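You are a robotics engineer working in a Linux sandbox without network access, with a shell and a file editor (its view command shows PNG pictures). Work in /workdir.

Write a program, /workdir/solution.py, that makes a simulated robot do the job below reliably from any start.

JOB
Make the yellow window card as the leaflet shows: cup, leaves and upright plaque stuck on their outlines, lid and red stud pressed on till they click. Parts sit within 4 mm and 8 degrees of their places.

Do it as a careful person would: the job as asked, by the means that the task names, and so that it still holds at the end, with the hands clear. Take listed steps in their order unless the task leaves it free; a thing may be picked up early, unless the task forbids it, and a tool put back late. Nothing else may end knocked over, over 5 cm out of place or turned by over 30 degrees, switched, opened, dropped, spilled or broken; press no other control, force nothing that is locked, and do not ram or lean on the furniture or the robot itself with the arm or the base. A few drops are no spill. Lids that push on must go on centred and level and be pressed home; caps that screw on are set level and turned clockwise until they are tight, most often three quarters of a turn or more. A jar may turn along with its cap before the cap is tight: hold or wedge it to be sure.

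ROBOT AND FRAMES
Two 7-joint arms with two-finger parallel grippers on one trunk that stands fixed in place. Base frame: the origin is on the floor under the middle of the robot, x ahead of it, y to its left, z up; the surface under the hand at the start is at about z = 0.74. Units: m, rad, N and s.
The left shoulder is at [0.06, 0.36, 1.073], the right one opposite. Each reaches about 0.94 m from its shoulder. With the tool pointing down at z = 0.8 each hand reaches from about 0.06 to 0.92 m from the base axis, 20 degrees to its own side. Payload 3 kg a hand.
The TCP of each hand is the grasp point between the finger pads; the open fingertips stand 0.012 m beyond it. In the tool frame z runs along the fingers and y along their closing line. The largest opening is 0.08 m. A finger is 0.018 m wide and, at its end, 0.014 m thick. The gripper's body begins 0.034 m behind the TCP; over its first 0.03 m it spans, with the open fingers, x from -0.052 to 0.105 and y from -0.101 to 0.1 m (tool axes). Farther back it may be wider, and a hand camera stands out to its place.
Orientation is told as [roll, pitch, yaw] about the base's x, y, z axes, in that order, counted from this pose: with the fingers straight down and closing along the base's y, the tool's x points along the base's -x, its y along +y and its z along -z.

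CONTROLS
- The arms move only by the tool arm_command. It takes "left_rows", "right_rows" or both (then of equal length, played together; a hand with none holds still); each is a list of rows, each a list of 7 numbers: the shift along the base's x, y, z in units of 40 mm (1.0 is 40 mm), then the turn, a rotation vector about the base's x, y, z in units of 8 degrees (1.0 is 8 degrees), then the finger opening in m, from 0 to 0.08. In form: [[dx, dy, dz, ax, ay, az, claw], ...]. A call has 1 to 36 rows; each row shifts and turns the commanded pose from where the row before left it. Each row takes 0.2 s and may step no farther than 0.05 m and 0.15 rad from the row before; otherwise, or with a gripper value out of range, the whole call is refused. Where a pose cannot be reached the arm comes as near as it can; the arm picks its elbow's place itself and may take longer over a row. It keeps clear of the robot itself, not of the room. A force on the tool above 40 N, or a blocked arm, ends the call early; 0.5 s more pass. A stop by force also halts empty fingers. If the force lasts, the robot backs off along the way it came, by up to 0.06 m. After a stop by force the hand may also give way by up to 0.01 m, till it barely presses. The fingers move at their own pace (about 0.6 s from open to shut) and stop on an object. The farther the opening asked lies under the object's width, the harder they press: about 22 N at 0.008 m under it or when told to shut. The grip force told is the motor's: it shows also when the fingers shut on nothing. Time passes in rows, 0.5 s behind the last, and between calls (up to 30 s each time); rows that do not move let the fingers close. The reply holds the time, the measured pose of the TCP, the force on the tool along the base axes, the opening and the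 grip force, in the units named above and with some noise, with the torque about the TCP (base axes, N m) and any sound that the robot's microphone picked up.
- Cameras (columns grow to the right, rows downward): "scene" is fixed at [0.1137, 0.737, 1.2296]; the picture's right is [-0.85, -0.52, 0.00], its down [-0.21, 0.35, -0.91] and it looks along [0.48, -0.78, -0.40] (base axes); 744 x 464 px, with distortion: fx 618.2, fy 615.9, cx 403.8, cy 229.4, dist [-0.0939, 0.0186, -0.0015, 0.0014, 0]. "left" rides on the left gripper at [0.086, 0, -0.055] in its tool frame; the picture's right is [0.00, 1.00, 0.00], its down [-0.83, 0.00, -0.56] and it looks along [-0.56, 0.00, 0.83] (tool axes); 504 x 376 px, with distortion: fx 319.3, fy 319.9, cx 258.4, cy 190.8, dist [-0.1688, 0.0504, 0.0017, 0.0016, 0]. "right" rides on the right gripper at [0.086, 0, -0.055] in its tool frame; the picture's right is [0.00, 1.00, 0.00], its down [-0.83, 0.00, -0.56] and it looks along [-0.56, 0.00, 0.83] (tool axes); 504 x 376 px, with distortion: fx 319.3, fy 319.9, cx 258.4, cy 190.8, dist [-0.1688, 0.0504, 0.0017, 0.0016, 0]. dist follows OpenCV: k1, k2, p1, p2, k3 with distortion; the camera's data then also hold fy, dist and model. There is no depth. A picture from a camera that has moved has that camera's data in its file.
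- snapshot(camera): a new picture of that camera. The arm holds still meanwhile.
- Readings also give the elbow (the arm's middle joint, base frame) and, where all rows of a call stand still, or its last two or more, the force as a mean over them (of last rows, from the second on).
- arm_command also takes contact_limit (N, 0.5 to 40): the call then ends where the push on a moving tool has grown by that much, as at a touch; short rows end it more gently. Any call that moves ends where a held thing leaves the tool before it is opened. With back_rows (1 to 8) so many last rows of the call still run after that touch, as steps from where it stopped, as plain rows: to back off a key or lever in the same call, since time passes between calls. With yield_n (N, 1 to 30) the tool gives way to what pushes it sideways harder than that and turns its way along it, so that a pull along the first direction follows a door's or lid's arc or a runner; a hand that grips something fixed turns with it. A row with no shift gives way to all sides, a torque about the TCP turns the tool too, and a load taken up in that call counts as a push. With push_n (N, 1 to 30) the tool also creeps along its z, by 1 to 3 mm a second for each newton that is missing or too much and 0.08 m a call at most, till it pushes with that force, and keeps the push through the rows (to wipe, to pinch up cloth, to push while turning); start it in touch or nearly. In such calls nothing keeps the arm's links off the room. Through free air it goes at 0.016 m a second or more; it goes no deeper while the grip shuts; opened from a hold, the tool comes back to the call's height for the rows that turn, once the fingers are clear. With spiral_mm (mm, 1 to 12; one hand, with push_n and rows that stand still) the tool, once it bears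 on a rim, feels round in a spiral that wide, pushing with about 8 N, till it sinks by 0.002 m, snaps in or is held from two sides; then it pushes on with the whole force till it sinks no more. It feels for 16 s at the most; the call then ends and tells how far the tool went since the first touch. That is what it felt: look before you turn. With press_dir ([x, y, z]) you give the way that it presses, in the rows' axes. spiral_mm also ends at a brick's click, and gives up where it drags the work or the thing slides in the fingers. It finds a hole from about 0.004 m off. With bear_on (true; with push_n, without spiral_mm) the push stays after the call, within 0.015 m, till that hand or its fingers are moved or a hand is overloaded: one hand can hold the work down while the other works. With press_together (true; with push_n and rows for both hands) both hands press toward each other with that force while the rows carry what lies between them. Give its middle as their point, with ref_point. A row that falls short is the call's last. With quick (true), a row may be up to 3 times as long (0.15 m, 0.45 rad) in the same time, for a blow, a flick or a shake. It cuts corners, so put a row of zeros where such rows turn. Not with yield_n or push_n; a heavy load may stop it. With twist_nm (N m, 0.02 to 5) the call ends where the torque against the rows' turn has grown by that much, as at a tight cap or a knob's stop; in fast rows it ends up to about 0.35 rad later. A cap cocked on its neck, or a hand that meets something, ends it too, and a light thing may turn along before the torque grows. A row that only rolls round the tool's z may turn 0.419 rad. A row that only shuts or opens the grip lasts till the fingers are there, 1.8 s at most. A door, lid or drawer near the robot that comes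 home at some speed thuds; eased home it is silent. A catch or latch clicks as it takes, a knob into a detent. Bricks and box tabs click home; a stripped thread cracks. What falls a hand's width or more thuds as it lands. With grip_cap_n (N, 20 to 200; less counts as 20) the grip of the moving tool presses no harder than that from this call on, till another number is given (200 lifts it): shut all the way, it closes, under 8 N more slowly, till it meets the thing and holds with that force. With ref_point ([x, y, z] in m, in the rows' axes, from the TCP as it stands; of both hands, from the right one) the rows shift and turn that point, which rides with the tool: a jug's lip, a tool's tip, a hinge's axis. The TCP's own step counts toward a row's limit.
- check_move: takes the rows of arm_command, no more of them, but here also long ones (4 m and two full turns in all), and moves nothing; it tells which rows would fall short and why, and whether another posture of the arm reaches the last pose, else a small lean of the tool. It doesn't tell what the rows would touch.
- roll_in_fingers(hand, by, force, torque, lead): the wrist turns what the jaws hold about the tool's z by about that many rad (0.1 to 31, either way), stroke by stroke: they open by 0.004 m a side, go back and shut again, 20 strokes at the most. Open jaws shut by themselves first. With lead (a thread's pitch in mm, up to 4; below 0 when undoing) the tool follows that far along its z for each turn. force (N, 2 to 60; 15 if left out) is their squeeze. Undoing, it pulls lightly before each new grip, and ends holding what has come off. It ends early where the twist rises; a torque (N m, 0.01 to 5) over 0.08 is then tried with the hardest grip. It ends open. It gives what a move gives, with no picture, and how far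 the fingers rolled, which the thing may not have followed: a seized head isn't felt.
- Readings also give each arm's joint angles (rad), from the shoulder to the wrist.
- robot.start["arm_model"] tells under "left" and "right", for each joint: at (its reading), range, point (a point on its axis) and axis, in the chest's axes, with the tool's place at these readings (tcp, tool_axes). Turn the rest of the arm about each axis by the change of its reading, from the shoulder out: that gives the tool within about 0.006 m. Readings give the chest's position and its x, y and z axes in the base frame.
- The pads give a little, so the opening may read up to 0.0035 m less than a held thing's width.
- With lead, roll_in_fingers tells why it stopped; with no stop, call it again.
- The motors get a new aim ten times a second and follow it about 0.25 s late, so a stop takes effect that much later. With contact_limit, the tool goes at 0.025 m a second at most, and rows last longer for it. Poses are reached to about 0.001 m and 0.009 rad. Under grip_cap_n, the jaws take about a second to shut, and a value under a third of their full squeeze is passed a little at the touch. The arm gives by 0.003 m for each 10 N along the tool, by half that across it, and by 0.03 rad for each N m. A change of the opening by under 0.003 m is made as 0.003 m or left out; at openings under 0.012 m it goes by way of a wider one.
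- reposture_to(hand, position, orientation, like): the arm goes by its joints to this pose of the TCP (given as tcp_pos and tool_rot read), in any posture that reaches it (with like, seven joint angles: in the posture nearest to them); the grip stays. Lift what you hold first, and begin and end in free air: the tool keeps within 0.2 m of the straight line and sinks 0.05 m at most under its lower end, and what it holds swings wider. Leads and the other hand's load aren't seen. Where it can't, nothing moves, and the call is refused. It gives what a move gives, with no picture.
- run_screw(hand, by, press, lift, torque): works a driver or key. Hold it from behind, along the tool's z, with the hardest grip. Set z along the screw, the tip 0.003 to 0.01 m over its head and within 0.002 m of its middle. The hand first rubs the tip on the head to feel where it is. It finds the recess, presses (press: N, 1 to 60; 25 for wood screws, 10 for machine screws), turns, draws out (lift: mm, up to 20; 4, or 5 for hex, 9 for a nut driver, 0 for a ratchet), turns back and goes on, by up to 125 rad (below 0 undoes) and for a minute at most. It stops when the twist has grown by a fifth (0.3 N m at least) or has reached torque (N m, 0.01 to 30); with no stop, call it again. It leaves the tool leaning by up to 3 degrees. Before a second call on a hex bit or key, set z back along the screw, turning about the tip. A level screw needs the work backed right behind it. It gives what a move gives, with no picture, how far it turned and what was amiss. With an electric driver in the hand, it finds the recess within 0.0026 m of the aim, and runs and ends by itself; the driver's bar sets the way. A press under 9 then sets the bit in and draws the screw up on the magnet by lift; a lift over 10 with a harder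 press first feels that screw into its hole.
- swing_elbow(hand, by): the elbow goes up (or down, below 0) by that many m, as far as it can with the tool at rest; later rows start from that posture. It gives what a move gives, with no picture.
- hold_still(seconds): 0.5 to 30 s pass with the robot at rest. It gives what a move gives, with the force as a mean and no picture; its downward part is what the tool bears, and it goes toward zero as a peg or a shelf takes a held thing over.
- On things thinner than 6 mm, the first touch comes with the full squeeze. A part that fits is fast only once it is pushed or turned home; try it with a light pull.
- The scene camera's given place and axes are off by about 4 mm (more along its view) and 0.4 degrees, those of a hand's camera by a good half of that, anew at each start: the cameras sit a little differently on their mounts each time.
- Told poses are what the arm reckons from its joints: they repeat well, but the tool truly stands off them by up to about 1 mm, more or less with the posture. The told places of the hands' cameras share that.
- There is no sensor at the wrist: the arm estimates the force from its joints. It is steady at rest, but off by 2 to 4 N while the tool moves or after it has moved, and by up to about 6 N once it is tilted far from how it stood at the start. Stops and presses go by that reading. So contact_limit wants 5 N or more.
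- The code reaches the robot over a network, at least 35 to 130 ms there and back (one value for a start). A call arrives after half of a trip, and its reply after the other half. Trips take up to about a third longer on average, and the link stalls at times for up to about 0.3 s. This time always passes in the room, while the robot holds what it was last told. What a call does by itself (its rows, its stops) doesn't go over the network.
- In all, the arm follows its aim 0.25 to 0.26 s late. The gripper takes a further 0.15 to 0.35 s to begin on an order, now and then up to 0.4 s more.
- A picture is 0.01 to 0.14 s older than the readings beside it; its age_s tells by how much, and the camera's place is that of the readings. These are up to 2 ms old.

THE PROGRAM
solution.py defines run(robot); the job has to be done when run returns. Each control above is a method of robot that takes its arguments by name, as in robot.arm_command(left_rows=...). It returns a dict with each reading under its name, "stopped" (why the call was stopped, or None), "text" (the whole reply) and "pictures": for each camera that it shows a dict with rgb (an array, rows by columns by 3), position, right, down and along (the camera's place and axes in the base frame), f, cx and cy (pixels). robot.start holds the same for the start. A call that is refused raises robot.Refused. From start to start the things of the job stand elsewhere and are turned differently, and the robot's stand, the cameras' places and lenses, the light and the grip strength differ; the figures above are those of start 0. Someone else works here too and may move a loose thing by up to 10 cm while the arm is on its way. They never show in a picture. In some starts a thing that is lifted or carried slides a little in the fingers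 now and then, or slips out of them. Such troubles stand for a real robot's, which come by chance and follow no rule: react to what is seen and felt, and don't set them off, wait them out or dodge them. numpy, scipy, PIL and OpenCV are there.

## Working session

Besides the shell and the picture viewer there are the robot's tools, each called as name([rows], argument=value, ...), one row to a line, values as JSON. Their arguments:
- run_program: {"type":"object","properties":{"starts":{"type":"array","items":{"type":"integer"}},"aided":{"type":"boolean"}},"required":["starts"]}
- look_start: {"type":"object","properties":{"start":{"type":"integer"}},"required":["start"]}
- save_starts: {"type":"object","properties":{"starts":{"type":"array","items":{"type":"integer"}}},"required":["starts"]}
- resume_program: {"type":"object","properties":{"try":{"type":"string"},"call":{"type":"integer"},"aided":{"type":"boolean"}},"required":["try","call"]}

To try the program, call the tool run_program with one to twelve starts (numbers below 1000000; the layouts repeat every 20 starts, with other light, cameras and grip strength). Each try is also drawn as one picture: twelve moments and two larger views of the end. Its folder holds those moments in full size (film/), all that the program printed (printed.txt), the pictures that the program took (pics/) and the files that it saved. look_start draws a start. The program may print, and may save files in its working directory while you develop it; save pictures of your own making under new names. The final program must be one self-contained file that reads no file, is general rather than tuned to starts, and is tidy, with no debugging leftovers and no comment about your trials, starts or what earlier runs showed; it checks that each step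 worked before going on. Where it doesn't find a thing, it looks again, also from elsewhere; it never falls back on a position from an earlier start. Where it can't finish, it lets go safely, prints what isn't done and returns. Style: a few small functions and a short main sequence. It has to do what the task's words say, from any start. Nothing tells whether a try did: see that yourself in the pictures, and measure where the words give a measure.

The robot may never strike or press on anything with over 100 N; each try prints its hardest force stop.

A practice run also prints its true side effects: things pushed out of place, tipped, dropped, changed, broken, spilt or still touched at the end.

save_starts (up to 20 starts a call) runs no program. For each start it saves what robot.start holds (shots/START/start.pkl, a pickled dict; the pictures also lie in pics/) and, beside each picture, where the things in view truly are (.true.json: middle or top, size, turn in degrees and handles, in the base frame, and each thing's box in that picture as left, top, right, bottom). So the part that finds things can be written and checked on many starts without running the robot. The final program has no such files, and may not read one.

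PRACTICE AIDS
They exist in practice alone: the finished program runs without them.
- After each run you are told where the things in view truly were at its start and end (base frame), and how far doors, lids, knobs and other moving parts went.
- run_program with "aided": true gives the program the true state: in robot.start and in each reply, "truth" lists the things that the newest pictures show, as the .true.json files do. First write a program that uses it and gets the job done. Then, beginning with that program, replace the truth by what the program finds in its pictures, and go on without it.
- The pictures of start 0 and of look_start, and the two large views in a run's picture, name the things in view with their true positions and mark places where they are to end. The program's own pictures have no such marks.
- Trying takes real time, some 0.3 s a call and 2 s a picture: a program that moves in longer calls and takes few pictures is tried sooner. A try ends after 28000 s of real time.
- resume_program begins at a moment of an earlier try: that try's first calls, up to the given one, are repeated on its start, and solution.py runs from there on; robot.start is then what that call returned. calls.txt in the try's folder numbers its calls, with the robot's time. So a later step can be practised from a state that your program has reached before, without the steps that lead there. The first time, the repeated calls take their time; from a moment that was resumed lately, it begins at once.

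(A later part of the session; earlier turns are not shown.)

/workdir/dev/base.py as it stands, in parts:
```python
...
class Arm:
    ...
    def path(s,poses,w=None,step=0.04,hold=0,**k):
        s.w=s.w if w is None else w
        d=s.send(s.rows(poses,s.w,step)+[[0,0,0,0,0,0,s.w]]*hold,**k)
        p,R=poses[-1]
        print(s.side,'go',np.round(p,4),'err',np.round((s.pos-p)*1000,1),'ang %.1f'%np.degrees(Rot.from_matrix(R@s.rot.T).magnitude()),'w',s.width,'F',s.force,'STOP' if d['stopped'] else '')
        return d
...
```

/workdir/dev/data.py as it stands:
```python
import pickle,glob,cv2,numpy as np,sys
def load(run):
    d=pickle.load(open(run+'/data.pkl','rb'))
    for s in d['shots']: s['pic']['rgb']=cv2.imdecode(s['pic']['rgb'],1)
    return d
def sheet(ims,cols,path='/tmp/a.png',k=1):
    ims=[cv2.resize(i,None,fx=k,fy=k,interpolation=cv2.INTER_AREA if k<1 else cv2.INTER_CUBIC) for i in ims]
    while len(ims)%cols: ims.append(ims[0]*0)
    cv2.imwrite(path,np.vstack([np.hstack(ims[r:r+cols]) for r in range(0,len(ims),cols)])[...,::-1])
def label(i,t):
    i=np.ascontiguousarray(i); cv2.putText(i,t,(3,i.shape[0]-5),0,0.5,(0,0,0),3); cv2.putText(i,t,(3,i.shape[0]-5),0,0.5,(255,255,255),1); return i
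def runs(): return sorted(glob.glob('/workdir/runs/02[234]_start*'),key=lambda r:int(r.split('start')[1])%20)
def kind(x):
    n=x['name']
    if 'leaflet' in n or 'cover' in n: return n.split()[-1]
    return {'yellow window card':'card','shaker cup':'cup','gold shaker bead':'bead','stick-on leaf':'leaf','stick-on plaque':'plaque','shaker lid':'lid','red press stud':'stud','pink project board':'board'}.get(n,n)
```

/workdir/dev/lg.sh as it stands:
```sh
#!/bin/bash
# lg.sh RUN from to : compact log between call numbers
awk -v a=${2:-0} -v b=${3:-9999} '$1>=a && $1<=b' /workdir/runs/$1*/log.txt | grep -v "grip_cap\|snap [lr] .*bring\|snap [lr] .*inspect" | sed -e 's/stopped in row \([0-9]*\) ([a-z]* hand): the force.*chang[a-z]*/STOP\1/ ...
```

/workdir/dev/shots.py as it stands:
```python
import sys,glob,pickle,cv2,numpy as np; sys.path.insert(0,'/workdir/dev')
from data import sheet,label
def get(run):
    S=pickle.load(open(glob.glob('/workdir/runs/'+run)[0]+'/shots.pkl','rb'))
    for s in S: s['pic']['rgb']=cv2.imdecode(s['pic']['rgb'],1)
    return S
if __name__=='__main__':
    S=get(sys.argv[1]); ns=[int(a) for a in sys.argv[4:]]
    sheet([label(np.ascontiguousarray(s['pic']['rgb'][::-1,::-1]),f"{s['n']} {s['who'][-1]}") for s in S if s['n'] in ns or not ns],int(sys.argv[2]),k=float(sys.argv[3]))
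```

```bash
cd /workdir; cat dev/p1.py
```

```text
"""Makes the yellow window card: cup, beads, lid, fold, stud, leaves and plaque.

Poses are 4 x 4 matrices in metres. A thing's origin is the middle of its foot and it is
gripped along its y. A hand's origin is its TCP, with x away from its camera and z up the
fingers. The card's origin lies under the middle of its back panel, with x away from the
hinge and y toward the window.
"""
from collections import namedtuple
from contextlib import suppress
from functools import partial
from itertools import chain, combinations, product

import cv2
import numpy as np
from scipy.spatial.transform import Rotation

TABLE, BOARD = 0.740, 0.750
HOVER, CARRY, CLOSE = 0.075, 0.04, 0.03
TRIES = 6


class Unfinished(Exception):
    """A step cannot be done."""


# ---------------------------------------------------------------- poses

def pose(x=0.0, y=0.0, z=0.0, yaw=0.0, lean=0.0, roll=0.0):
    """Angles in degrees; a positive lean points the fingers away from the camera."""
    out = np.eye(4)
    out[:3, :3] = Rotation.from_euler('xyz', [roll, -lean, yaw], degrees=True).as_matrix()
    out[:3, 3] = x, y, z
    return out


def angles(of):
    roll, pitch, yaw = Rotation.from_matrix(of[:3, :3]).as_euler('xyz', degrees=True)
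    return np.array([yaw, -pitch, roll])


def wrap(angle, middle=0.0, period=360.0):
    return (angle - middle + period / 2) % period - period / 2 + middle


def carry(by, points):
    return points @ by[:3, :3].T + by[:3, 3]


def within(frame, thing):
    return np.linalg.inv(frame) @ thing


def raised(thing, height):
    return pose(z=height) @ thing


def gap(a, b):
    return np.linalg.norm(a[:2, 3] - b[:2, 3])


def nearest(things, to, limit=np.inf):
    return min((t for t in things if gap(t, to) < limit), key=lambda t: gap(t, to), default=None)


# ---------------------------------------------------------------- what the parts look like

def edges(corners, wall=0.0, step=3.0):
    """Short edges along (x, y, z) corners in mm, the inside to their left, over a wall."""
    corners = np.array(corners, float)
    points = [np.linspace(a, b, int(np.linalg.norm(b - a) / step) + 1, endpoint=False)
              for a, b in zip(corners, corners[1:])]
    points = np.vstack(points + [corners[-1]])
    points = np.c_[points, np.full(len(points), wall)] / 1000
    return np.stack([points[:-1], points[1:]], 1)


def circle(radius, z, wall=0.0, count=40):
    turn = np.linspace(0, 2 * np.pi, count + 1)
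    return edges(np.c_[radius * np.cos(turn), radius * np.sin(turn), z + 0 * turn], wall, np.inf)


def oblong(x, y, z, wall=0.0):
    return edges([(x, y, z), (-x, y, z), (-x, -y, z), (x, -y, z), (x, y, z)], wall)


def leaf_outline():
    side = [(13.7 * t, 6.5 * (1 - t * t), 5.4) for t in np.linspace(1, -1, 17)]
    return edges(side + [(-x, -y, z) for x, y, z in side[1:]])


def open_card_outline():
    back = edges([(-50, -75, 1.3), (50, -75, 1.3), (50, 75, 1.3), (-50, 75, 1.3)], 1.3, 4)
    cover = np.vstack([edges([(0, 75, 0), (-100, 75, 0), (-100, -75, 0), (0, -75, 0)], 1.3, 12),
                       circle(33, 0, count=24)[:, ::-1] + [-0.05, 0.03, 0, 0]])
    cover[..., :3] = carry(pose(-0.05, 0, 0.0013, lean=-12), cover[..., :3])
    return np.vstack([back, cover])


def shut_card_outline():
    flower = np.vstack([circle(33, 2.6), circle(42, 2.6)[:, ::-1]])
    return np.vstack([oblong(50, 75, 2.6, 2.6), flower + [0, 0.03, 0, 0]])


def pads_outline():
    pad = edges([(9, 40.2, -0.3), (9, 40.3, 6.2), (9, 48.5, 6.4), (-9, 48.2, 6.8),
                 (-9, 49.5, 6.6), (-9, 49.3, -8.6), (-9, 38.5, -8.4)], step=2)
    return np.vstack([pad, pad[:, ::-1] * [1, -1, 1, 1]])


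# Hue, its spread, and the least and most saturation.
COLOURS = {'pink': (-30, 22, 0.25, 1), 'gold': (37, 13, 0.42, 1), 'red': (-3, 13, 0.42, 1),
           'green': (135, 45, 0.15, 1), 'yellow': (66, 20, 0.25, 0.75), 'wood': (35, 14, 0.21, 0.45),
           'white': (0, 180, 0, 0.22), 'any': (0, 180, 0, 1)}

# Across the outline the tone falls by the contrast at least; period is the turn that looks alike.
Look = namedtuple('Look', 'outline colour tone contrast share radius height period')
LOOKS = {
    'card': Look(open_card_outline(), 'yellow', 'yellow', 0.06, 0.4, 0.09, 0.008, 360),
    'shut card': Look(shut_card_outline(), 'yellow', 'yellow', 0.06, 0.4, 0.09, 0.003, 360),
    'cup': Look(np.vstack([circle(23.7, 16.5, 16.5), circle(20.9, 16.5)[:, ::-1]]),
                'white', 'white', 0.025, 0.6, 0.024, 0.016, 0),
    'lid': Look(circle(25, 9.8), 'pink', 'green', 0.025, 0.65, 0.028, 0.010, 0),
    'bead': Look(circle(7.75, 8.2, 6.2), 'gold', 'warm', 0.05, 0.35, 0.008, 0.008, 0),
    'stud': Look(circle(8.1, 8.3, 7.8), 'red', 'warm', 0.05, 0.35, 0.009, 0.008, 0),
    'leaf': Look(leaf_outline(), 'green', 'green', 0.07, 0.5, 0.014, 0.013, 180),
    'plaque': Look(oblong(8, 27.9, 5), 'white', 'white', 0.03, 0.6, 0.029, 0.013, 180),
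}
PADS = Look(pads_outline(), 'any', 'dark', 0.06, 0.5, 0, 0, 0)


# ---------------------------------------------------------------- seeing

class View:
    """A hand camera's picture, its place corrected by the camera's mounting error."""

    def __init__(self, picture, mount=np.eye(4)):
        told = pose(*picture['position'])
        told[:3, :3] = np.array([picture['right'], picture['down'], picture['along']]).T
        self.picture, self.pose = picture, told @ mount
        self.eye = self.pose[:3, 3]
        rgb = cv2.GaussianBlur(picture['rgb'].astype(np.float32), (0, 0), 0.6) + 2
        r, g, b = cv2.split(rgb / cv2.GaussianBlur(rgb.sum(2), (0, 0), 12)[..., None])
        self.tone = {'warm': r - b, 'green': g - r, 'yellow': 2 * g - r - b, 'wood': np.minimum(r - g, g - b),
                     'white': np.minimum(np.minimum(r, g), b), 'dark': -rgb.max(2) / 255}
        hue, sat, _ = cv2.split(cv2.cvtColor(rgb / 255, cv2.COLOR_RGB2HSV))
        self.colour = {name: np.float32((abs(wrap(hue - mid)) <= spread) & (low <= sat) & (sat <= high))
                       for name, (mid, spread, low, high) in COLOURS.items()}
        rows, columns = np.indices(hue.shape)
        self.colour['white'][(rows > 0.72 * len(hue)) & (abs(columns - picture['cx']) > 0.33 * picture['f'])] = 0

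    def pixels(self, points):
        lens = self.picture
        seen = (points - self.eye) @ self.pose[:3, :3]
        x, y = np.moveaxis(np.clip(seen[..., :2] / np.maximum(seen[..., 2:], 1e-3), -2, 2), -1, 0)
        k1, k2, p1, p2, k3 = lens['dist']
        rr = x * x + y * y
        gain = 1 + rr * (k1 + rr * (k2 + rr * k3))
        x, y = x * gain + 2 * p1 * x * y + p2 * (rr + 2 * x * x), y * gain + 2 * p2 * x * y + p1 * (rr + 2 * y * y)
        return np.stack([lens['cx'] + lens['f'] * x, lens['cy'] + lens['fy'] * y], -1)

    def shows(self, thing):
        """Whether the thing's place lies well inside the picture, clear of the fingers."""
        column, row = self.pixels(thing[:3, 3]) / self.picture['rgb'].shape[1::-1]
        return 0.1 < column < 0.9 and 0.12 < row < 0.64


def sample(image, pixels):
    return cv2.remap(image, np.float32(pixels), None, cv2.INTER_LINEAR, borderValue=np.nan)


def plane(x, y, z, cell):
    """A level grid of points over the ranges x and y."""
    xs, ys = np.mgrid[x[0]:x[1]:cell, y[0]:y[1]:cell]
    return np.dstack([xs, ys, z + 0 * xs])


def edges_near(view, look, thing, reach):
    """The outline's points, the picture's edges within reach (pixels) of them and their normals."""
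    ends, wall = look.outline[..., :3].copy(), look.outline[:, 0, 3]
    eye = within(thing, view.pose)[:3, 3]
    ends[..., 2] -= (wall * (np.cross(eye - ends[:, 0], ends[:, 1] - ends[:, 0])[:, 2] > 0))[:, None]
    drawn = view.pixels(carry(thing, ends))
    normal = (drawn[:, 1] - drawn[:, 0])[:, ::-1] * [-1, 1]
    normal /= np.linalg.norm(normal, axis=1, keepdims=True) + 1e-9
    steps = np.arange(-reach, reach + 0.01, 0.125)
    across = drawn.mean(1)[:, None] + steps[:, None] * normal[:, None]
    side = 1.25 * normal[:, None]
    tone = view.tone[look.tone]
    fall = np.nan_to_num(sample(tone, across - side) - sample(tone, across + side)) / look.contrast
    fall *= sample(cv2.dilate(view.colour[look.colour], np.ones((7, 7))), across) > 0.5
    best = (np.minimum(fall, 3) + 0.1 * fall - 0.5 * abs(steps) / reach).argmax(1)
    fall *= abs(steps - steps[best, None]) < 2
    peak = np.maximum(fall - 0.8 * fall.max(1, keepdims=True), 0) + 1e-9
    found = drawn.mean(1) + (peak @ steps / peak.sum(1))[:, None] * normal
    return ends.mean(1), found, normal, fall.max(1) > 1


def fit(views, look, guess, spread, reach=0.005):
    """Lays the outline on the pictures' edges. Gives the pose and the least share of edges that agree.

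    spread is how far the guess may be off: mm along its x, y, z, then yaw, lean, roll in degrees.
    """
    def moved(by):
        return guess @ pose(*by[:3] / 1000, *by[3:])

    def miss(by):
        drawn = [view.pixels(carry(moved(by), part)) for view, part in zip(views, points)]
        return ((drawn - found) * normal).sum(2).ravel()

    change, prior = np.zeros(6), np.array(spread, float) ** -2
    reach *= views[-1].picture['f'] / np.linalg.norm(guess[:3, 3] - views[-1].eye)
    for span in np.maximum([reach, reach * 0.7, reach * 0.4, reach * 0.2, 0], 3):
        points, found, normal, strong = map(np.array, zip(*(edges_near(v, look, moved(change), span) for v in views)))
        slope = np.array([miss(change + small) - miss(change) for small in 0.01 * np.eye(6)]) * 100
        for slack in span / np.array([1, 2, 3, 5]):
            error = miss(change)
            weighted = slope * strong.ravel() / (1 + (error / slack) ** 2) ** 2 / (2 * slack) ** 2
            change -= np.linalg.solve(weighted @ slope.T + np.diag(prior), weighted @ error + prior * change)
    return moved(change), (strong & (abs(miss(change)) < 1.3).reshape(strong.shape)).mean(1).min()


def guesses(view, look, board):
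    """Rough poses, on or beside the board, where the picture falls off in tone along the outline."""
    cell = 0.007 if look.period == 360 else 0.002
    grid = plane(board[0] + [-0.1, 0.1], board[1] + [-0.12, 0.12], BOARD + look.height, cell)
    pixels = view.pixels(grid)
    tone = sample(view.tone[look.tone], pixels)
    own, pink, wood = (np.nan_to_num(sample(view.colour[c], pixels)) for c in (look.colour, 'pink', 'wood'))
    ground = cv2.GaussianBlur(pink + wood, (0, 0), (0.007 + look.radius) / cell) > 0.55
    ground |= over(board, grid, 0.01)
    core = 2 * round(0.35 * look.radius / cell) + 1
    cells = np.flatnonzero(ground & ((cv2.blur(own, (core, core)) > 0.45) | (look.colour == 'pink')))
    ends = look.outline[..., :3]
    outward = np.cross(ends[:, 1] - ends[:, 0], [0, 0, 1])
    outward *= cell / np.linalg.norm(outward, axis=1, keepdims=True)
    yaws = np.arange(0, max(look.period, 1), 5 if look.period == 360 else 10)
    scores = np.zeros((len(yaws), len(cells)))
    for score, yaw in zip(scores, yaws):
        inner, outer = (np.rint(carry(pose(yaw=yaw), ends.mean(1) + way * outward) / cell).astype(int)
                        @ [grid.shape[1], 1, 0] for way in (-1, 1))
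        fall = tone.take(cells[:, None] + inner, mode='clip') - tone.take(cells[:, None] + outer, mode='clip')
        score += np.fmin(np.fmax(fall / look.contrast / 1.5, 0), 1).mean(1)
    places, best = grid.reshape(-1, 3)[cells, :2], scores.max(0, initial=0)
    for _ in range(6):
        if best.max(initial=0) < 0.45:
            break
        at = best.argmax()
        yield pose(*places[at], BOARD + 0.008 * (look.period == 180), yaws[scores[:, at].argmax()])
        best[np.linalg.norm(places - places[at], axis=1) < 1.4 * look.radius] = 0


def at_level(view, thing, level):
    """The pose slid along the line of sight to a height."""
    ray = thing[:3, 3] - view.eye
    return pose(*ray * (level - thing[2, 3]) / ray[2]) @ thing


def settle(view, kind, thing, level):
    """The thing measured anew, knowing the level at which it rests, and how well it is seen."""
    look = LOOKS[kind]
    return fit([view], look, at_level(view, thing, level), (5, 5, 0.5, 10 if look.period else 0.1, 0.5, 0.5))


def pinpoint(views, kind, thing):
    """The thing's pose, height and tilt included, if pictures from two heights agree on it."""
    look, tilt = LOOKS[kind], 0.1 if kind in ('bead', 'stud') else 6
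    fits = [fit(views, look, at_level(views[0], thing, thing[2, 3] + rise), (5, 5, 8, look.period / 18 + 0.1, tilt, tilt))
            for rise in (0, -0.01, 0.01)]
    return next(iter(distinct(fits, look)), None)


def over(board, points, margin=0.0):
    return (abs(points[..., :2] - board.mean(1)) < np.ptp(board, axis=1) / 2 + margin).all(-1)


def measure(view, kind, guess, board):
    """The pose of a resting thing near the guess, and how well it is seen."""
    look = LOOKS[kind]
    if look.period == 360:
        return fit([view], look, guess, (10, 10, 1, 5, 0.5, 0.5), 0.012)
    if kind in ('cup', 'lid'):
        tilts = [pose(), pose(lean=15), pose(lean=-15), pose(roll=15), pose(roll=-15)]
        fits = [fit([view], look, guess @ tilt, (8, 8, 6, 0.1, 8, 8)) for tilt in tilts]
        return max(fits, key=lambda f: f[1] + 3 * f[0][2, 2])
    thing, share = fit([view], look, guess, (8, 8, 6, 10 if look.period else 0.1, 0.1, 0.1))
    if kind == 'plaque':
        thing = max(thing, thing @ pose(yaw=180), key=lambda t: lettering(view, t))
        share *= lettering(view, thing) > 0.4
    if look.period:
        return thing, share
    on_board, on_table = (settle(view, kind, thing, level) for level in (BOARD, TABLE))
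    likely = 0.15 * over(board, on_board[0][:3, 3]) - 0.15 * (not over(board, on_table[0][:3, 3], 0.004))
    return on_board if on_board[1] + likely >= on_table[1] else on_table


def distinct(fits, look):
    """The well seen things among the fits, each one once, the best seen first."""
    things = []
    for thing, share in sorted(fits, key=lambda f: -f[1]):
        resting = TABLE - 0.01 < thing[2, 3] < BOARD + 0.025
        if share > look.share and resting and nearest(things, thing, max(look.radius, 0.012)) is None:
            things.append(thing)
    return things


def find(views, kind, board, known=()):
    """The things of this kind that the pictures show, at known places or others."""
    look, turns = LOOKS[kind], (0, 180) if kind == 'shut card' else (0,)
    return distinct([measure(view, kind, guess @ pose(yaw=yaw), board) for view, yaw in product(views, turns)
                     for guess in (*guesses(view, look, board), *filter(view.shows, known))], look)


def beads_on(view, floor):
    """Where gold discs show in the cup, in the frame of its floor."""
    grid = plane((-0.024, 0.0241), (-0.024, 0.0241), 0.006, 0.001)
    gold = np.float32(sample(view.tone['warm'], view.pixels(carry(floor, grid))) > 0.08)
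    gold *= np.linalg.norm(grid[..., :2], axis=2) < 0.023
    disc, beads = np.float32(cv2.getStructuringElement(cv2.MORPH_ELLIPSE, (17, 17))), []
    while (cover := cv2.filter2D(gold, -1, disc / disc.sum(), borderType=cv2.BORDER_CONSTANT)).max() > 0.5:
        middle = grid.reshape(-1, 3)[cover.argmax()]
        beads.append(pose(*middle[:2]))
        gold *= np.linalg.norm(grid - middle, axis=2) > 0.009
    return beads


def bare_wood(view, length, board, cup):
    """Poses (y along them) and widths of the wooden shapes of that length; red blurs into yellow alike."""
    grid = plane(*board + [0.003, -0.003], BOARD + 0.007, 0.001)
    pixels = view.pixels(grid)
    pink, red, yellow = (cv2.dilate(sample(view.colour[c], pixels), np.ones((7, 7))) > 0.5
                         for c in ('pink', 'red', 'yellow'))
    wood = (sample(view.tone['wood'], pixels) > 0.025) & ~((pink | red) & yellow)
    wood &= np.linalg.norm(grid[..., :2] - cup[:2, 3], axis=2) > 0.036
    count, labels = cv2.connectedComponents(cv2.morphologyEx(np.uint8(wood), cv2.MORPH_OPEN, np.ones((3, 3))))
    for points in (grid[labels == label] for label in range(1, count)):
        x, y, _ = np.linalg.eigh(np.cov(points.T))[1][:, 1]
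        turn = pose(yaw=np.degrees(np.arctan2(y, x)))
        width, long, _ = np.ptp(carry(turn.T, points), axis=0)
        if abs(long - length + 0.002) < 0.007 and width < 0.025 and len(points) > 2500 * length:
            yield pose(*points.mean(0)[:2], BOARD) @ turn, width


def find_board(views):
    """The x and y ranges of the pink board."""
    grid = plane((0.25, 1.05), (-0.65, 0.65), BOARD, 0.002)
    pink = np.any([sample(view.colour['pink'], view.pixels(grid)) > 0.5 for view in views], 0)
    pink = cv2.morphologyEx(np.uint8(pink), cv2.MORPH_OPEN, np.ones((15, 15)))
    if pink.sum() < 10000:
        raise Unfinished('the board is not in sight')
    return np.percentile(grid[pink > 0, :2], [0.3, 99.7], axis=0).T


def lettering(view, plaque):
    """How well the plaque reads FOR YOU with the top of the letters toward its x."""
    letters = cv2.putText(np.zeros((60, 300), np.uint8), 'FOR YOU', (5, 50), cv2.FONT_HERSHEY_SIMPLEX, 1.8, 255, 7)
    x, y, width, height = cv2.boundingRect(letters)
    letters = np.pad(cv2.resize(np.float32(letters[y:y + height, x:x + width]), (170, 26)), 8)
    grid = plane((-0.0051, 0.0053), (-0.0231, 0.0233), 0.005, 0.00025)[::-1, ::-1]
    ink = -np.nan_to_num(sample(view.tone['white'], view.pixels(carry(plaque, grid))))
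    return cv2.matchTemplate(ink, cv2.GaussianBlur(letters, (0, 0), 2), cv2.TM_CCOEFF_NORMED).max()


def mounting_error(picture, hand):
    """The camera's true pose in its told one, from where the open hand's pads show."""
    view = View(picture)
    fits = [fit([view], PADS, hand @ pose(*shift), (3, 3, 3, 0.25, 0.25, 0.25))
            for shift in product((0, -0.005, 0.005), repeat=3)]
    pads, share = max(fits, key=lambda f: f[1])
    return within(view.pose, hand @ within(pads, view.pose)) if share > PADS.share else np.eye(4)
```

```bash
cd /workdir; cat dev/debug.py dev/t_bead.py dev/bl.sh dev/res.sh; dev/lg.sh 076_start385 30 70; ls runs | tail -8
```

```text
# ======== dev only ========
import pickle, sys, traceback, os
np.set_printoptions(precision=1,suppress=True,linewidth=200)
LOG=open('log.txt','w'); SHOTS=[]; G={'truth':[], 'n':0}
def log(*a): print(*a,file=LOG,flush=True)
def fmt(p): return f'{np.round(p[:3,3]*1000,1).tolist()}{np.round(angles(p),1).tolist()}'.replace(', ',' ')
def tkind(x):
    n=x['name']
    if 'leaflet' in n or 'cover' in n: return n.split()[-1]
    return {'yellow window card':'card','shaker cup':'cup','gold shaker bead':'bead','stick-on leaf':'leaf','stick-on plaque':'plaque','shaker lid':'lid','red press stud':'stud'}.get(n,n)
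def true(kind,p):
    c=[x for x in G['truth'] if tkind(x)==kind.split()[-1]]
    if not c: return 'T?'
    x=min(c,key=lambda x:np.linalg.norm(np.array(x['centre'])-p[:3,3]))
    e=(carry(p,np.array([0,0,x['size'][2]/2]))-x['centre'])*1000
    return f"Terr{np.round(e,1).tolist()} yaw{x['yaw']} tilt{x['tilt']}".replace(', ',' ')
class Spy:
    def __init__(s,r): s.r=r; s.start=r.start; s.Refused=r.Refused
    def __getattr__(s,n):
        def f(**k):
            d=getattr(s.r,n)(**k); G['n']+=1
            if n=='snapshot':
                G['truth']=d.get('truth') or []; h=G['bench'].left if k['camera']=='left' else G['bench'].right
                p=dict(d['pictures'][k['camera']]); p['rgb']=cv2.imencode('.png',p['rgb'])[1]
                who=[fr.name for fr in traceback.extract_stack() if fr.name not in('f','w','look','<lambda>','run','<module>','<listcomp>')][-2:]
                SHOTS.append(dict(n=G['n'],who=who,side=h.side,pic=p,truth=G['truth'],pose=h.pose,kind=h.kind,held=h.held,mount=h.mount,card=G['bench'].card,board=G['bench'].board,card_kind=G['bench'].card_kind))
                log(G['n'],'  snap',h.side[0],'/'.join(who))
            elif n in('swing_elbow','reposture_to'): log(G['n'],'repost',k['hand'],d[k['hand']+'_joint angles'],d[k['hand']+'_elbow'],d['stopped'])
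            elif n=='arm_command':
                G['truth']=d.get('truth') or G['truth']
                side='left' if 'left_rows' in k else 'right'; o={a:b for a,b in k.items() if 'rows' not in a and a!='press_dir'}
                if d['stopped'] and 'force on the tool changed' not in d['stopped']: log(G['n'],'STOPTEXT',d['stopped'],d[side+'_tcp_pos'],d[side+'_joint angles'],d[side+'_elbow'])
                G['reply']=d
                if o or d['stopped'] or d.get('heard'):
                    log(G['n'],'   ',side[0],o,'z',d[side+'_tcp_pos'][2],'w',d[side+'_width'],'F',d[side+'_wrist_force'],(d['stopped'] or '')[:60],d.get('heard') or '')
            for sd in 'left','right':
                j=d.get(sd+'_joint angles')
                if j and n=='arm_command' and (abs(j[0])>1.3 or (sd=='right' and d['right_elbow'][1]<-.44)) and G.get('flip'+sd,-99)<G['n']-20: G['flip'+sd]=G['n']; log(G['n'],'FLIP',sd,j,d[sd+'_elbow'],d[sd+'_tcp_pos'])
            if 'right_elbow' in d: G['ey']=min(G.get('ey',0),d['right_elbow'][1])
            return d
        return f
def spy(cls,name,after):
    g=getattr(cls,name) if cls else globals()[name]
    def w(*a,**k):
        r=g(*a,**k); m=after(r,*a,**k)
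        if m: log(G['n'],name,m)
        return r
    setattr(cls,name,w) if cls else globals().__setitem__(name,w)
_fit=fit
def fit(*a,**k):
    r=_fit(*a,**k); G['share']=round(float(r[1]),2); G['last']=(G.get('last',[])+[G['share']])[-3:]; return r
spy(Bench,'__init__',lambda r,b,robot:G.__setitem__('bench',b))
spy(Bench,'survey',lambda r,b,*a:str({k:len(v) for k,v in b.things.items()})+(' card '+fmt(b.card) if b.card is not None else ''))
spy(Bench,'track_card',lambda r,b,v:f"{r} {G['share']} {fmt(b.card)} {true('card',b.card)}")
spy(Bench,'find_card',lambda r,b,h:f"{fmt(b.card)} {true('card',b.card)}")
spy(Bench,'check_hold',lambda r,b,h,v:f"{r} {h.kind} {G['last']} {fmt(h.held)} {true(h.kind,h.pose@h.held) if r else ''}")
spy(Bench,'inspect',lambda r,b,h,k,p:k+f" {G['share']} "+' '.join(fmt(t)+true(k,b.card@p@t) for t in r))
spy(Bench,'grasp',lambda r,b,h,k,t,g,v:f"{r} {h.side} {k} {fmt(t)} grip {angles(g.pose)} {'SPARE' if g.spare else ''}")
spy(None,'pinpoint',lambda r,v,k,t:'None' if r is None else fmt(r)+true(k,r))
spy(None,'is_shut',lambda r,b:str(r))
spy(Bench,'set_aside',lambda r,b,h,s:fmt(s))
spy(Bench,'travel',lambda r,b,h,g:np.linalg.norm((h.pose-g)[:3,3])>.002 and f"off {(h.pose-g)[:3,3]*1000} at {fmt(g)}")
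_travel=Bench.travel; RNG=np.random.default_rng(); G['drops']={}
def travel(b,h,g):
    caller=[fr.name for fr in traceback.extract_stack()][-2]
    key=(G.get('step'),h.kind)
    if caller=='bring' and h.kind in DROP and G['drops'].get(key,0)<DROP[h.kind] and (gap(g,h.pose)>.02):
        G['drops'][key]=G['drops'].get(key,0)+1
        f=RNG.choice([0.02,RNG.uniform(),RNG.uniform(0,.5),RNG.uniform(.7,1),1]) if STOP!='lid' else 1-RNG.uniform(0,.02)/gap(g,h.pose); k=h.kind
        at=pose(*(h.pose[:3,3]*(1-f)+g[:3,3]*f),*(h.attitude(h.pose)*(1-f)+h.attitude(g)*f)); at[2,3]=max(at[2,3],BOARD+CARRY+.015)
        _travel(b,h,at); p=h.pose@h.held; h.set_fingers(min(h.width+.008,.08)); h.set_fingers(0); h.send(np.zeros((3,6)))
        h.look(); c=[x for x in G['truth'] if tkind(x)==k]
        x=min(c,key=lambda x:np.linalg.norm(np.array(x['centre'][:2])-p[:2,3])) if c else None
        log(G['n'],'DROP',k,round(f,2),fmt(p),x and (x['centre'],x['yaw'],'tilt',x['tilt']))
    try: return _travel(b,h,g)
    except Unfinished:
        d=G['reply']; log(G['n'],'MISSED',fmt(g),'at',fmt(h.pose),'strain',h.strain(g),d[h.side+'_joint angles'],d['text'][:500].replace('\n',' ')); raise
Bench.travel=travel
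_run=run
def run(robot):
    for n in list(STEPS):
        def w(b,n=n,f=STEPS[n]):
            log(G['n'],'=== step',n); G['step']=n
            if n==STOP: raise Unfinished('dev stop')
            f(b)
        STEPS[n]=w
    try: _run(Spy(robot))
    except Exception: traceback.print_exc(file=LOG); print(traceback.format_exc()[-400:])
    finally:
        log('END',[(tkind(x),x['centre'],x.get('yaw'),x.get('tilt')) for x in G['truth']])
        pickle.dump(SHOTS,open('shots.pkl','wb')); LOG.close()
def TL(k): return [(x['centre'],x['yaw'],x['tilt']) for x in G['truth'] if tkind(x)==k]
spy(Bench,'turn',lambda r,b,k,t,on_edge:f"{k} {fmt(t)} edge {on_edge} -> {TL(k)}")
spy(Bench,'hand_over',lambda r,b,h,w:f"{r.side} {r.kind} {r.width} min elbow y {G.pop('ey')}")
spy(None,'lie_flat',lambda r,b,h:f"{r} {TL('bead')}")
def flip_test(b):
    b.survey()
    for k in ('leaf','plaque'):
        t=b.things[k][0]; b.forget(t,[k]); b.turn(k,t@pose(yaw=90*(k=='leaf')),on_edge=False)
        b.turn_up(k,b.survey())
        if k=='leaf': continue
        t=min(b.things[k],key=lambda t:t[2,3])@pose(yaw=90*(k=='leaf')); b.forget(t,[k])
        h,g=b.handiest(t,[gripping(BY_ENDS[k],y,24) for y in (0,180)]); h.opening=g.opening; b.travel(h,raised(t@g.pose,CLOSE))
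        if h.take(k,t,g):
            h.held=pose(0,0,-.025,lean=52); b.set_aside(h,b.free_spot(t)); log(G['n'],'STOOD',TL(k))
        for _ in range(2): b.turn_up(k,b.survey())
    raise Unfinished('dev stop')
_run2=run
def run(robot):
    if STOP=='flip': STEPS['cup']=flip_test
    _run2(robot)
def creep_test(b):
    b.survey(); h=b.right
    for t,off in zip(b.things['leaf'],(3,12)):
        g=gripping(BY_ENDS['leaf'],0,0); t=t@pose(yaw=90); t=min(t,t@pose(yaw=180),key=lambda t:abs(angles(t)[0]-10))
        h.opening=g.opening; b.travel(h,raised(t@g.pose,CLOSE)); h.take('leaf',t@pose(yaw=off),g); W=[h.width]
        for i in range(8): h.send(np.zeros((10,6))); W.append(h.width)
        for i in range(4): h.move(h.pose@pose(.05*(-1)**(i+1))); W.append(h.width)
        h.look(); print(off,W,TL('leaf')); h.kind='leaf'; b.set_aside(h,b.free_spot(t))
    raise Unfinished('dev stop')
_run3=run
def run(robot):
    if STOP=='creep': STEPS['cup']=creep_test
    _run3(robot)
_run4=run
def run(robot):
    if STOP.startswith('from:'):
        global mounting_error
        mounting_error=lambda side,_: np.array(STATE['mount'][side]); robot.start['pictures']={'left':'left','right':'right'}
        for n in list(STEPS)[:list(STEPS).index(STOP[5:])]: del STEPS[n]
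        first=STEPS[STOP[5:]]
        def begin(b):
            b.board,b.card,b.card_kind=np.array(STATE['board']),np.array(STATE['card']),STATE['card_kind']
            b.rails=[(k,np.array(t)) for k,t in STATE['rails']]
            for h in b.hands: h.opening=h.width if h.width>.003 else 0
            b.survey(); first(b)
        STEPS[STOP[5:]]=begin
    _run4(robot)
def fill(bench):
    floor=raised(bench.cup, CUP_FLOOR); hand=min(bench.hands,key=lambda h:h.strain(bench.card@RING)); bench.find_card(hand); beads=bench.inspect(hand,'bead',floor)
    for _ in range(3 * TRIES):
        if len(beads) < 3:
            hand = put_bead(bench, floor @ next_spot(beads))
        elif lie_flat(bench, hand):
            raise Unfinished('flat')
        beads = bench.inspect(hand, 'bead', floor)
STEPS['beads']=fill
grep -h "lie_flat\|inspect bead\|grip_cap.*w 0.00[1-9]\|set_aside\|STOPTEXT\|FLIP\|MISSED\|grasp \|Error" runs/$1*/log.txt | sed 's/\[0.0 -0.0 0.0\]//g; s/Terr\[[^]]*\]//g' | cut -c1-170 | head -${2:-40}
#!/bin/bash
# res.sh 053_start337 CALL 'second leaf' [drops] : build a solution.py for resume_program (CALL must be an arm_command, hands empty)
cd /workdir; dev/mk.sh dev "from:$3" "$4"
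python - "$1" "$2" >> solution.py <<'P'
import sys; sys.path.insert(0,'/workdir/dev')
from shots import get
exec(open('/workdir/dev/p1.py').read())
S=get(sys.argv[1]); s=[s for s in S if s['n']<=int(sys.argv[2])][-1]
seen={(x['name'][9:],tuple(x['centre'])) for a in S[:4] for x in a['truth'] if 'stick-on' in x['name']}
print('STATE=',dict(mount={a['side']:a['mount'].tolist() for a in S},board=s['board'].tolist(),card=s['card'].tolist(),card_kind=s['card_kind'],
  rails=[(k,pose(*c[:2],.753,90*(k=='leaf')).tolist()) for k,c in seen]))
P
30 check_hold True bead [0.65, 0.7, 0.2] [1.3 0.1 -16.1][0 -1.1 0] Terr[1.2 0.6 -1.1] yaw32.0 tilt1
30 track_card True 0.53 [713.0 65.0 751.3][-106.8 0.4 0.1] Terr[-1.0 0 1.3] yaw-107.0
32 check_hold True bead [0.7, 0.65, 0.23] [1.2 0 -16.2][0 -0.4 0.1] Terr[1.8 0.3 -1.2] yaw32.0 tilt1
32 track_card True 0.41 [712.8 65.2 751.5][-106.8 0.4 0.1] Terr[-1.2 0.2 1.5] yaw-107.0
34     l c6 z 0.7821 w 0.0144 F [1.0, 0.2, 1.3] STOP9  
41 track_card True 0.61 [713.1 65.2 751.4][-106.8 0.5 0] Terr[-0.9 0.2 1.4] yaw-107.0
41 inspect bead 0.62 [5.0 10.0 0][0 0 0]Terr[0 -0.1 1.3] yaw32.0 [-7.0 -4.0 0][0 0 0]Terr[0.1 0.4 -2.8] yaw-23.0 tilt90 [6.0 -7.0 0][0 0 0]Terr[0.4 0.8 -1.7] yaw-56.0 til
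44     l c6 z 0.7797 w 0.0405 F [0.4, 0.6, -0.2] STOP11 
49     l c6 z 0.7795 w 0.04 F [0.4, 0.2, 0.7] STOP10 
51 lie_flat True [([0.741, 0.048, 0.759], -50.0, 0), ([0.746, 0.063, 0.762], -19.0, 90), ([0.762, 0.046, 0.759], 62.0, 0)]
55 repost left [0.007, -0.642, 0.026, 2.868, 0.017, 0.915, 0.019] [0631, 0.359, 1.375] None
073_start385
074_start330
074_start373
074_start385
075_start330
075_start373
075_start385
076_start385
```

```bash
cd /workdir; awk '$1>=38' runs/076_start385/log.txt | cut -c1-260; cat runs/076_start385/calls.txt | tail -22 | cut -c1-200; ls runs/076_start385 runs/076_start385/film runs/076_start385/pics | head -60
```

```text
38     l {'grip_cap_n': 200} z 0.7845 w 0.0265 F [0.3, 0.0, 0.4]  
41   snap l fill/inspect
41 track_card True 0.61 [713.1 65.2 751.4][-106.8 0.5 0.0] Terr[-0.9 0.2 1.4] yaw-107.0 tilt0
41 inspect bead 0.62 [5.0 10.0 0.0][0.0 -0.0 0.0]Terr[-0.0 -0.1 1.3] yaw32.0 tilt0 [-7.0 -4.0 0.0][0.0 -0.0 0.0]Terr[0.1 0.4 -2.8] yaw-23.0 tilt90 [6.0 -7.0 0.0][0.0 -0.0 0.0]Terr[0.4 0.8 -1.7] yaw-56.0 tilt90
44     l {'contact_limit': 6} z 0.7797 w 0.0405 F [0.4, 0.6, -0.2] stopped in row 11 (left hand): the force on the tool changed 
45     l {'grip_cap_n': 200} z 0.7824 w 0.0 F [0.7, -0.1, 3.7]  
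49     l {'contact_limit': 6} z 0.7795 w 0.04 F [0.4, 0.2, 0.7] stopped in row 10 (left hand): the force on the tool changed 
50     l {'grip_cap_n': 200} z 0.7819 w 0.0 F [1.2, -0.2, 3.9]  
51 lie_flat True [([0.741, 0.048, 0.759], -50.0, 0), ([0.746, 0.063, 0.762], -19.0, 90), ([0.762, 0.046, 0.759], 62.0, 0)]
55 repost left [0.007, -0.642, 0.026, 2.868, 0.017, 0.915, 0.019] [-0.0631, 0.359, 1.375] None
END [('card', [0.722, 0.053, 0.754], -91.0, 0), ('cup', [0.752, 0.053, 0.76], 114.0, 0), ('bead', [0.741, 0.048, 0.759], -50.0, 0), ('bead', [0.746, 0.063, 0.762], -19.0, 90), ('bead', [0.762, 0.046, 0.759], 62.0, 0), ('leaf', [0.78, -0.135, 0.761], -90.0, 0),
120 183.9 s arm_command
121 184.9 s arm_command
122 186.5 s arm_command
123 187.9 s arm_command
124 189.3 s arm_command
125 190.6 s arm_command
126 190.7 s snapshot
127 193.0 s arm_command
128 194.2 s arm_command
129 197.0 s arm_command
130 198.5 s arm_command
131 199.9 s arm_command
132 204.4 s arm_command
133 205.6 s arm_command
134 208.2 s arm_command
135 209.6 s arm_command
136 211.1 s arm_command
137 212.5 s arm_command
138 213.9 s arm_command
139 218.2 s arm_command
140 220.2 s reposture_to
141 221.6 s arm_command
runs/076_start385:
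calls.txt
film
film.png
log.txt
pics
printed.txt
shots.pkl
solution.py

runs/076_start385/film:
00_124s.png
01_131s.png
02_140s.png
03_149s.png
04_157s.png
05_167s.png
06_177s.png
07_186s.png
08_197s.png
09_208s.png
10_220s.png
11_222s.png

runs/076_start385/pics:
112_left.json
112_left.png
115_left.json
115_left.png
122_right.json
122_right.png
124_right.json
124_right.png
132_left.json
132_left.png
134_left.json
134_left.png
136_left.json
136_left.png
139_left.json
139_left.png
146_left.json
146_left.png
148_left.json
148_left.png
158_left.json
158_left.png
```

```bash
cd /workdir; for d in $(ls -d runs/06[3-9]* runs/07* | awk -F_ '!s[$1]++'); do echo $d $(grep -c "def level_beads" $d/solution.py); done; grep -A22 "def level_beads" runs/068_start385/solution.py; python -c "import mujoco" 2>&1 | tail -1
```

```text
runs/063_start344 1
runs/064_start347 1
runs/065_start344 1
runs/066_start360 0
runs/067_start360 0
runs/068_start372 0
runs/069_start386 0
runs/070_start385 0
runs/071_start385 0
runs/072_start385 0
runs/073_start385 0
runs/074_start330 0
runs/075_start330 0
runs/076_start385 0
```

View /workdir/runs/076_start385/pics/158_left.png

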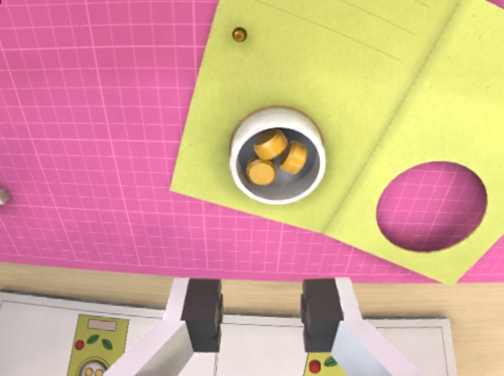

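```bash
cd /workdir; grep -A20 "def level_beads" runs/065_start344/solution.py; for r in 070 071; do echo == $r; tail -30 runs/${r}_start385/solution.py | cut -c1-200 | grep -v STATE; done; python -c "
import cv2
a=cv2.imread('runs/076_start385/pics/158_left.png')[100:210,220:335]
cv2.imwrite('/tmp/a.png',cv2.resize(a,None,fx=5,fy=5,interpolation=cv2.INTER_CUBIC))"; python - <<'E'
import sys; sys.path.insert(0,'/workdir/dev')
from shots import get
S=get('076_start385'); print([x for x in S[-1]['truth'] if 'bead' in x['name'] or 'cup' in x['name'] or 'lid' in x['name']])
E
```

```text
def level_beads(bench):
    """Feels the cup's rim and wipes round just over it, which tips a bead that stands on its edge."""
    rim = bench.card @ raised(bench.cup, TOPS['cup'] + 0.012)
    hand, grip = bench.handiest(rim, [Grip(0, 0, 0, pose(yaw=yaw)) for yaw in AROUND])
    rim, hand.opening = rim @ grip.pose, 0.0
    bench.travel(hand, raised(rim @ pose(0.028), 0.015))
    if hand.set_down(rim @ pose(0.028)):
        rim[2, 3] = hand.pose[2, 3] + 0.001
        hand.move(*(rim @ pose(x, y) for x, y in 0.001 * np.array(WIPE)), step=0.008)


def next_spot(beads):
    """The spot at the cup's wall that leaves the most room between all three beads."""
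    plans = combinations([pose(yaw=yaw) @ pose(0.012) for yaw in AROUND], 3 - len(beads))
    return max(plans, key=lambda plan: min(gap(a, b) for a in plan for b in (*plan, *beads) if a is not b))[0]


def fill_cup(bench):
    """Lets each bead go below the rim and clear of the others, so that all lie flat."""
    floor, beads = raised(bench.cup, CUP_FLOOR), []
    for _ in range(3 * TRIES):
== 070
    if STOP.startswith('from:'):
        global mounting_error
        for n in list(STEPS)[:list(STEPS).index(STOP[5:])]: del STEPS[n]
        first=STEPS[STOP[5:]]
        def begin(b):
            for h in b.hands: h.opening=h.width if h.width>.003 else 0
            b.survey(); first(b)
        STEPS[STOP[5:]]=begin
    _run4(robot)
STOP='from:beads'; DROP=dict()
def run(robot):
    global mounting_error
    h=b.left; h.opening=0; h.kind='bead'; h.grip=GRIPS['bead']
    def rep(t):
        c=[x for x in G['truth'] if tkind(x)=='cup'][0]; x=min((x for x in G['truth'] if tkind(x)=='bead'),key=lambda x:np.linalg.norm(np.subtract(x['centre'],c['centre'])))
        print(t,np.subtract(x['centre'],c['centre'])*1000,x['tilt'],'tcp',(h.pose[:3,3]-c['centre'])*1000,h.width,G['reply']['left_wrist_force'])
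    h.send(np.zeros((1,6))); h.look(); rep('touch')
    d=-b.card[:2,0]
    TEST(h,d,rep)
def TEST(h,d,rep):
    h.move(pose(*0.004*d,0.001)@h.pose,step=.002); rep('out')
    h.lift(.001); rep('lift'); w=h.width
    for o in .0035,.012: h.set_fingers(w+o); rep('open')
    h.lift(.04); rep('up')
== 071
    if STOP.startswith('from:'):
        global mounting_error
        for n in list(STEPS)[:list(STEPS).index(STOP[5:])]: del STEPS[n]
        first=STEPS[STOP[5:]]
        def begin(b):
            for h in b.hands: h.opening=h.width if h.width>.003 else 0
            b.survey(); first(b)
        STEPS[STOP[5:]]=begin
    _run4(robot)
STOP='from:beads'; DROP=dict()
def run(robot):
    global mounting_error
    h=min(b.hands,key=lambda h:h.pose[2,3]); h.opening=0
    def rep(t):
        c=[x for x in G['truth'] if tkind(x)=='cup'][0]
        print(t,c['centre'],[(np.round(np.subtract(x['centre'],c['centre'])*1000).tolist(),x['tilt'],x['yaw']) for x in G['truth'] if tkind(x)=='bead' and np.linalg.norm(np.subtract(x['centre'],c['cen
    h.lift(.02); h.look(); rep('start')
    rim=pose(*(b.card@raised(RING,TOPS['cup']+.012))[:3,3])
    h.move(raised(rim@pose(.029),.015)); h.set_down(rim@pose(.029)); rep('touch'); rim[2,3]=h.pose[2,3]+.0017
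    h.move(rim@pose(.034),step=.008)
    for x,y in (-34,0),(0,38),(0,-38),(-34,0),(34,0),(0,-38),(0,38):
        if x==0 and h.pose[0,3]-rim[0,3]>.02 or x==0 and h.pose[0,3]-rim[0,3]<-.02 or y==0 and abs(h.pose[1,3]-rim[1,3])>.02:
            h.move(raised(h.pose,.005),raised(rim@pose(x/1000,y/1000),.005),rim@pose(x/1000,y/1000),step=.02)
        else: h.move(rim@pose(x/1000,y/1000),step=.008); rep((x,y))
[{'name': 'shaker cup', 'centre': [0.742, 0.057, 0.76], 'size': [0.048, 0.048, 0.016], 'yaw': 98.0, 'tilt': 0, 'foot_top_z': [0.751, 0.768]}, {'name': 'gold shaker bead', 'centre': [0.733, 0.052, 0.762], 'size': [0.016, 0.016, 0.009], 'yaw': -56.0, 'tilt': 90, 'foot_top_z': [0.754, 0.77]}, {'name': 'gold shaker bead', 'centre': [0.74, 0.064, 0.763], 'size': [0.016, 0.016, 0.009], 'yaw': -23.0, 'tilt': 90, 'foot_top_z': [0.752, 0.773]}, {'name': 'gold shaker bead', 'centre': [0.75, 0.049, 0.759], 'size': [0.016, 0.016, 0.009], 'yaw': 32.0, 'tilt': 0, 'foot_top_z': [0.754, 0.764]}, {'name': 'shaker lid', 'centre': [0.755, 0.281, 0.757], 'size': [0.056, 0.056, 0.01], 'yaw': -90.0, 'tilt': 0, 'foot_top_z': [0.752, 0.761]}]
```

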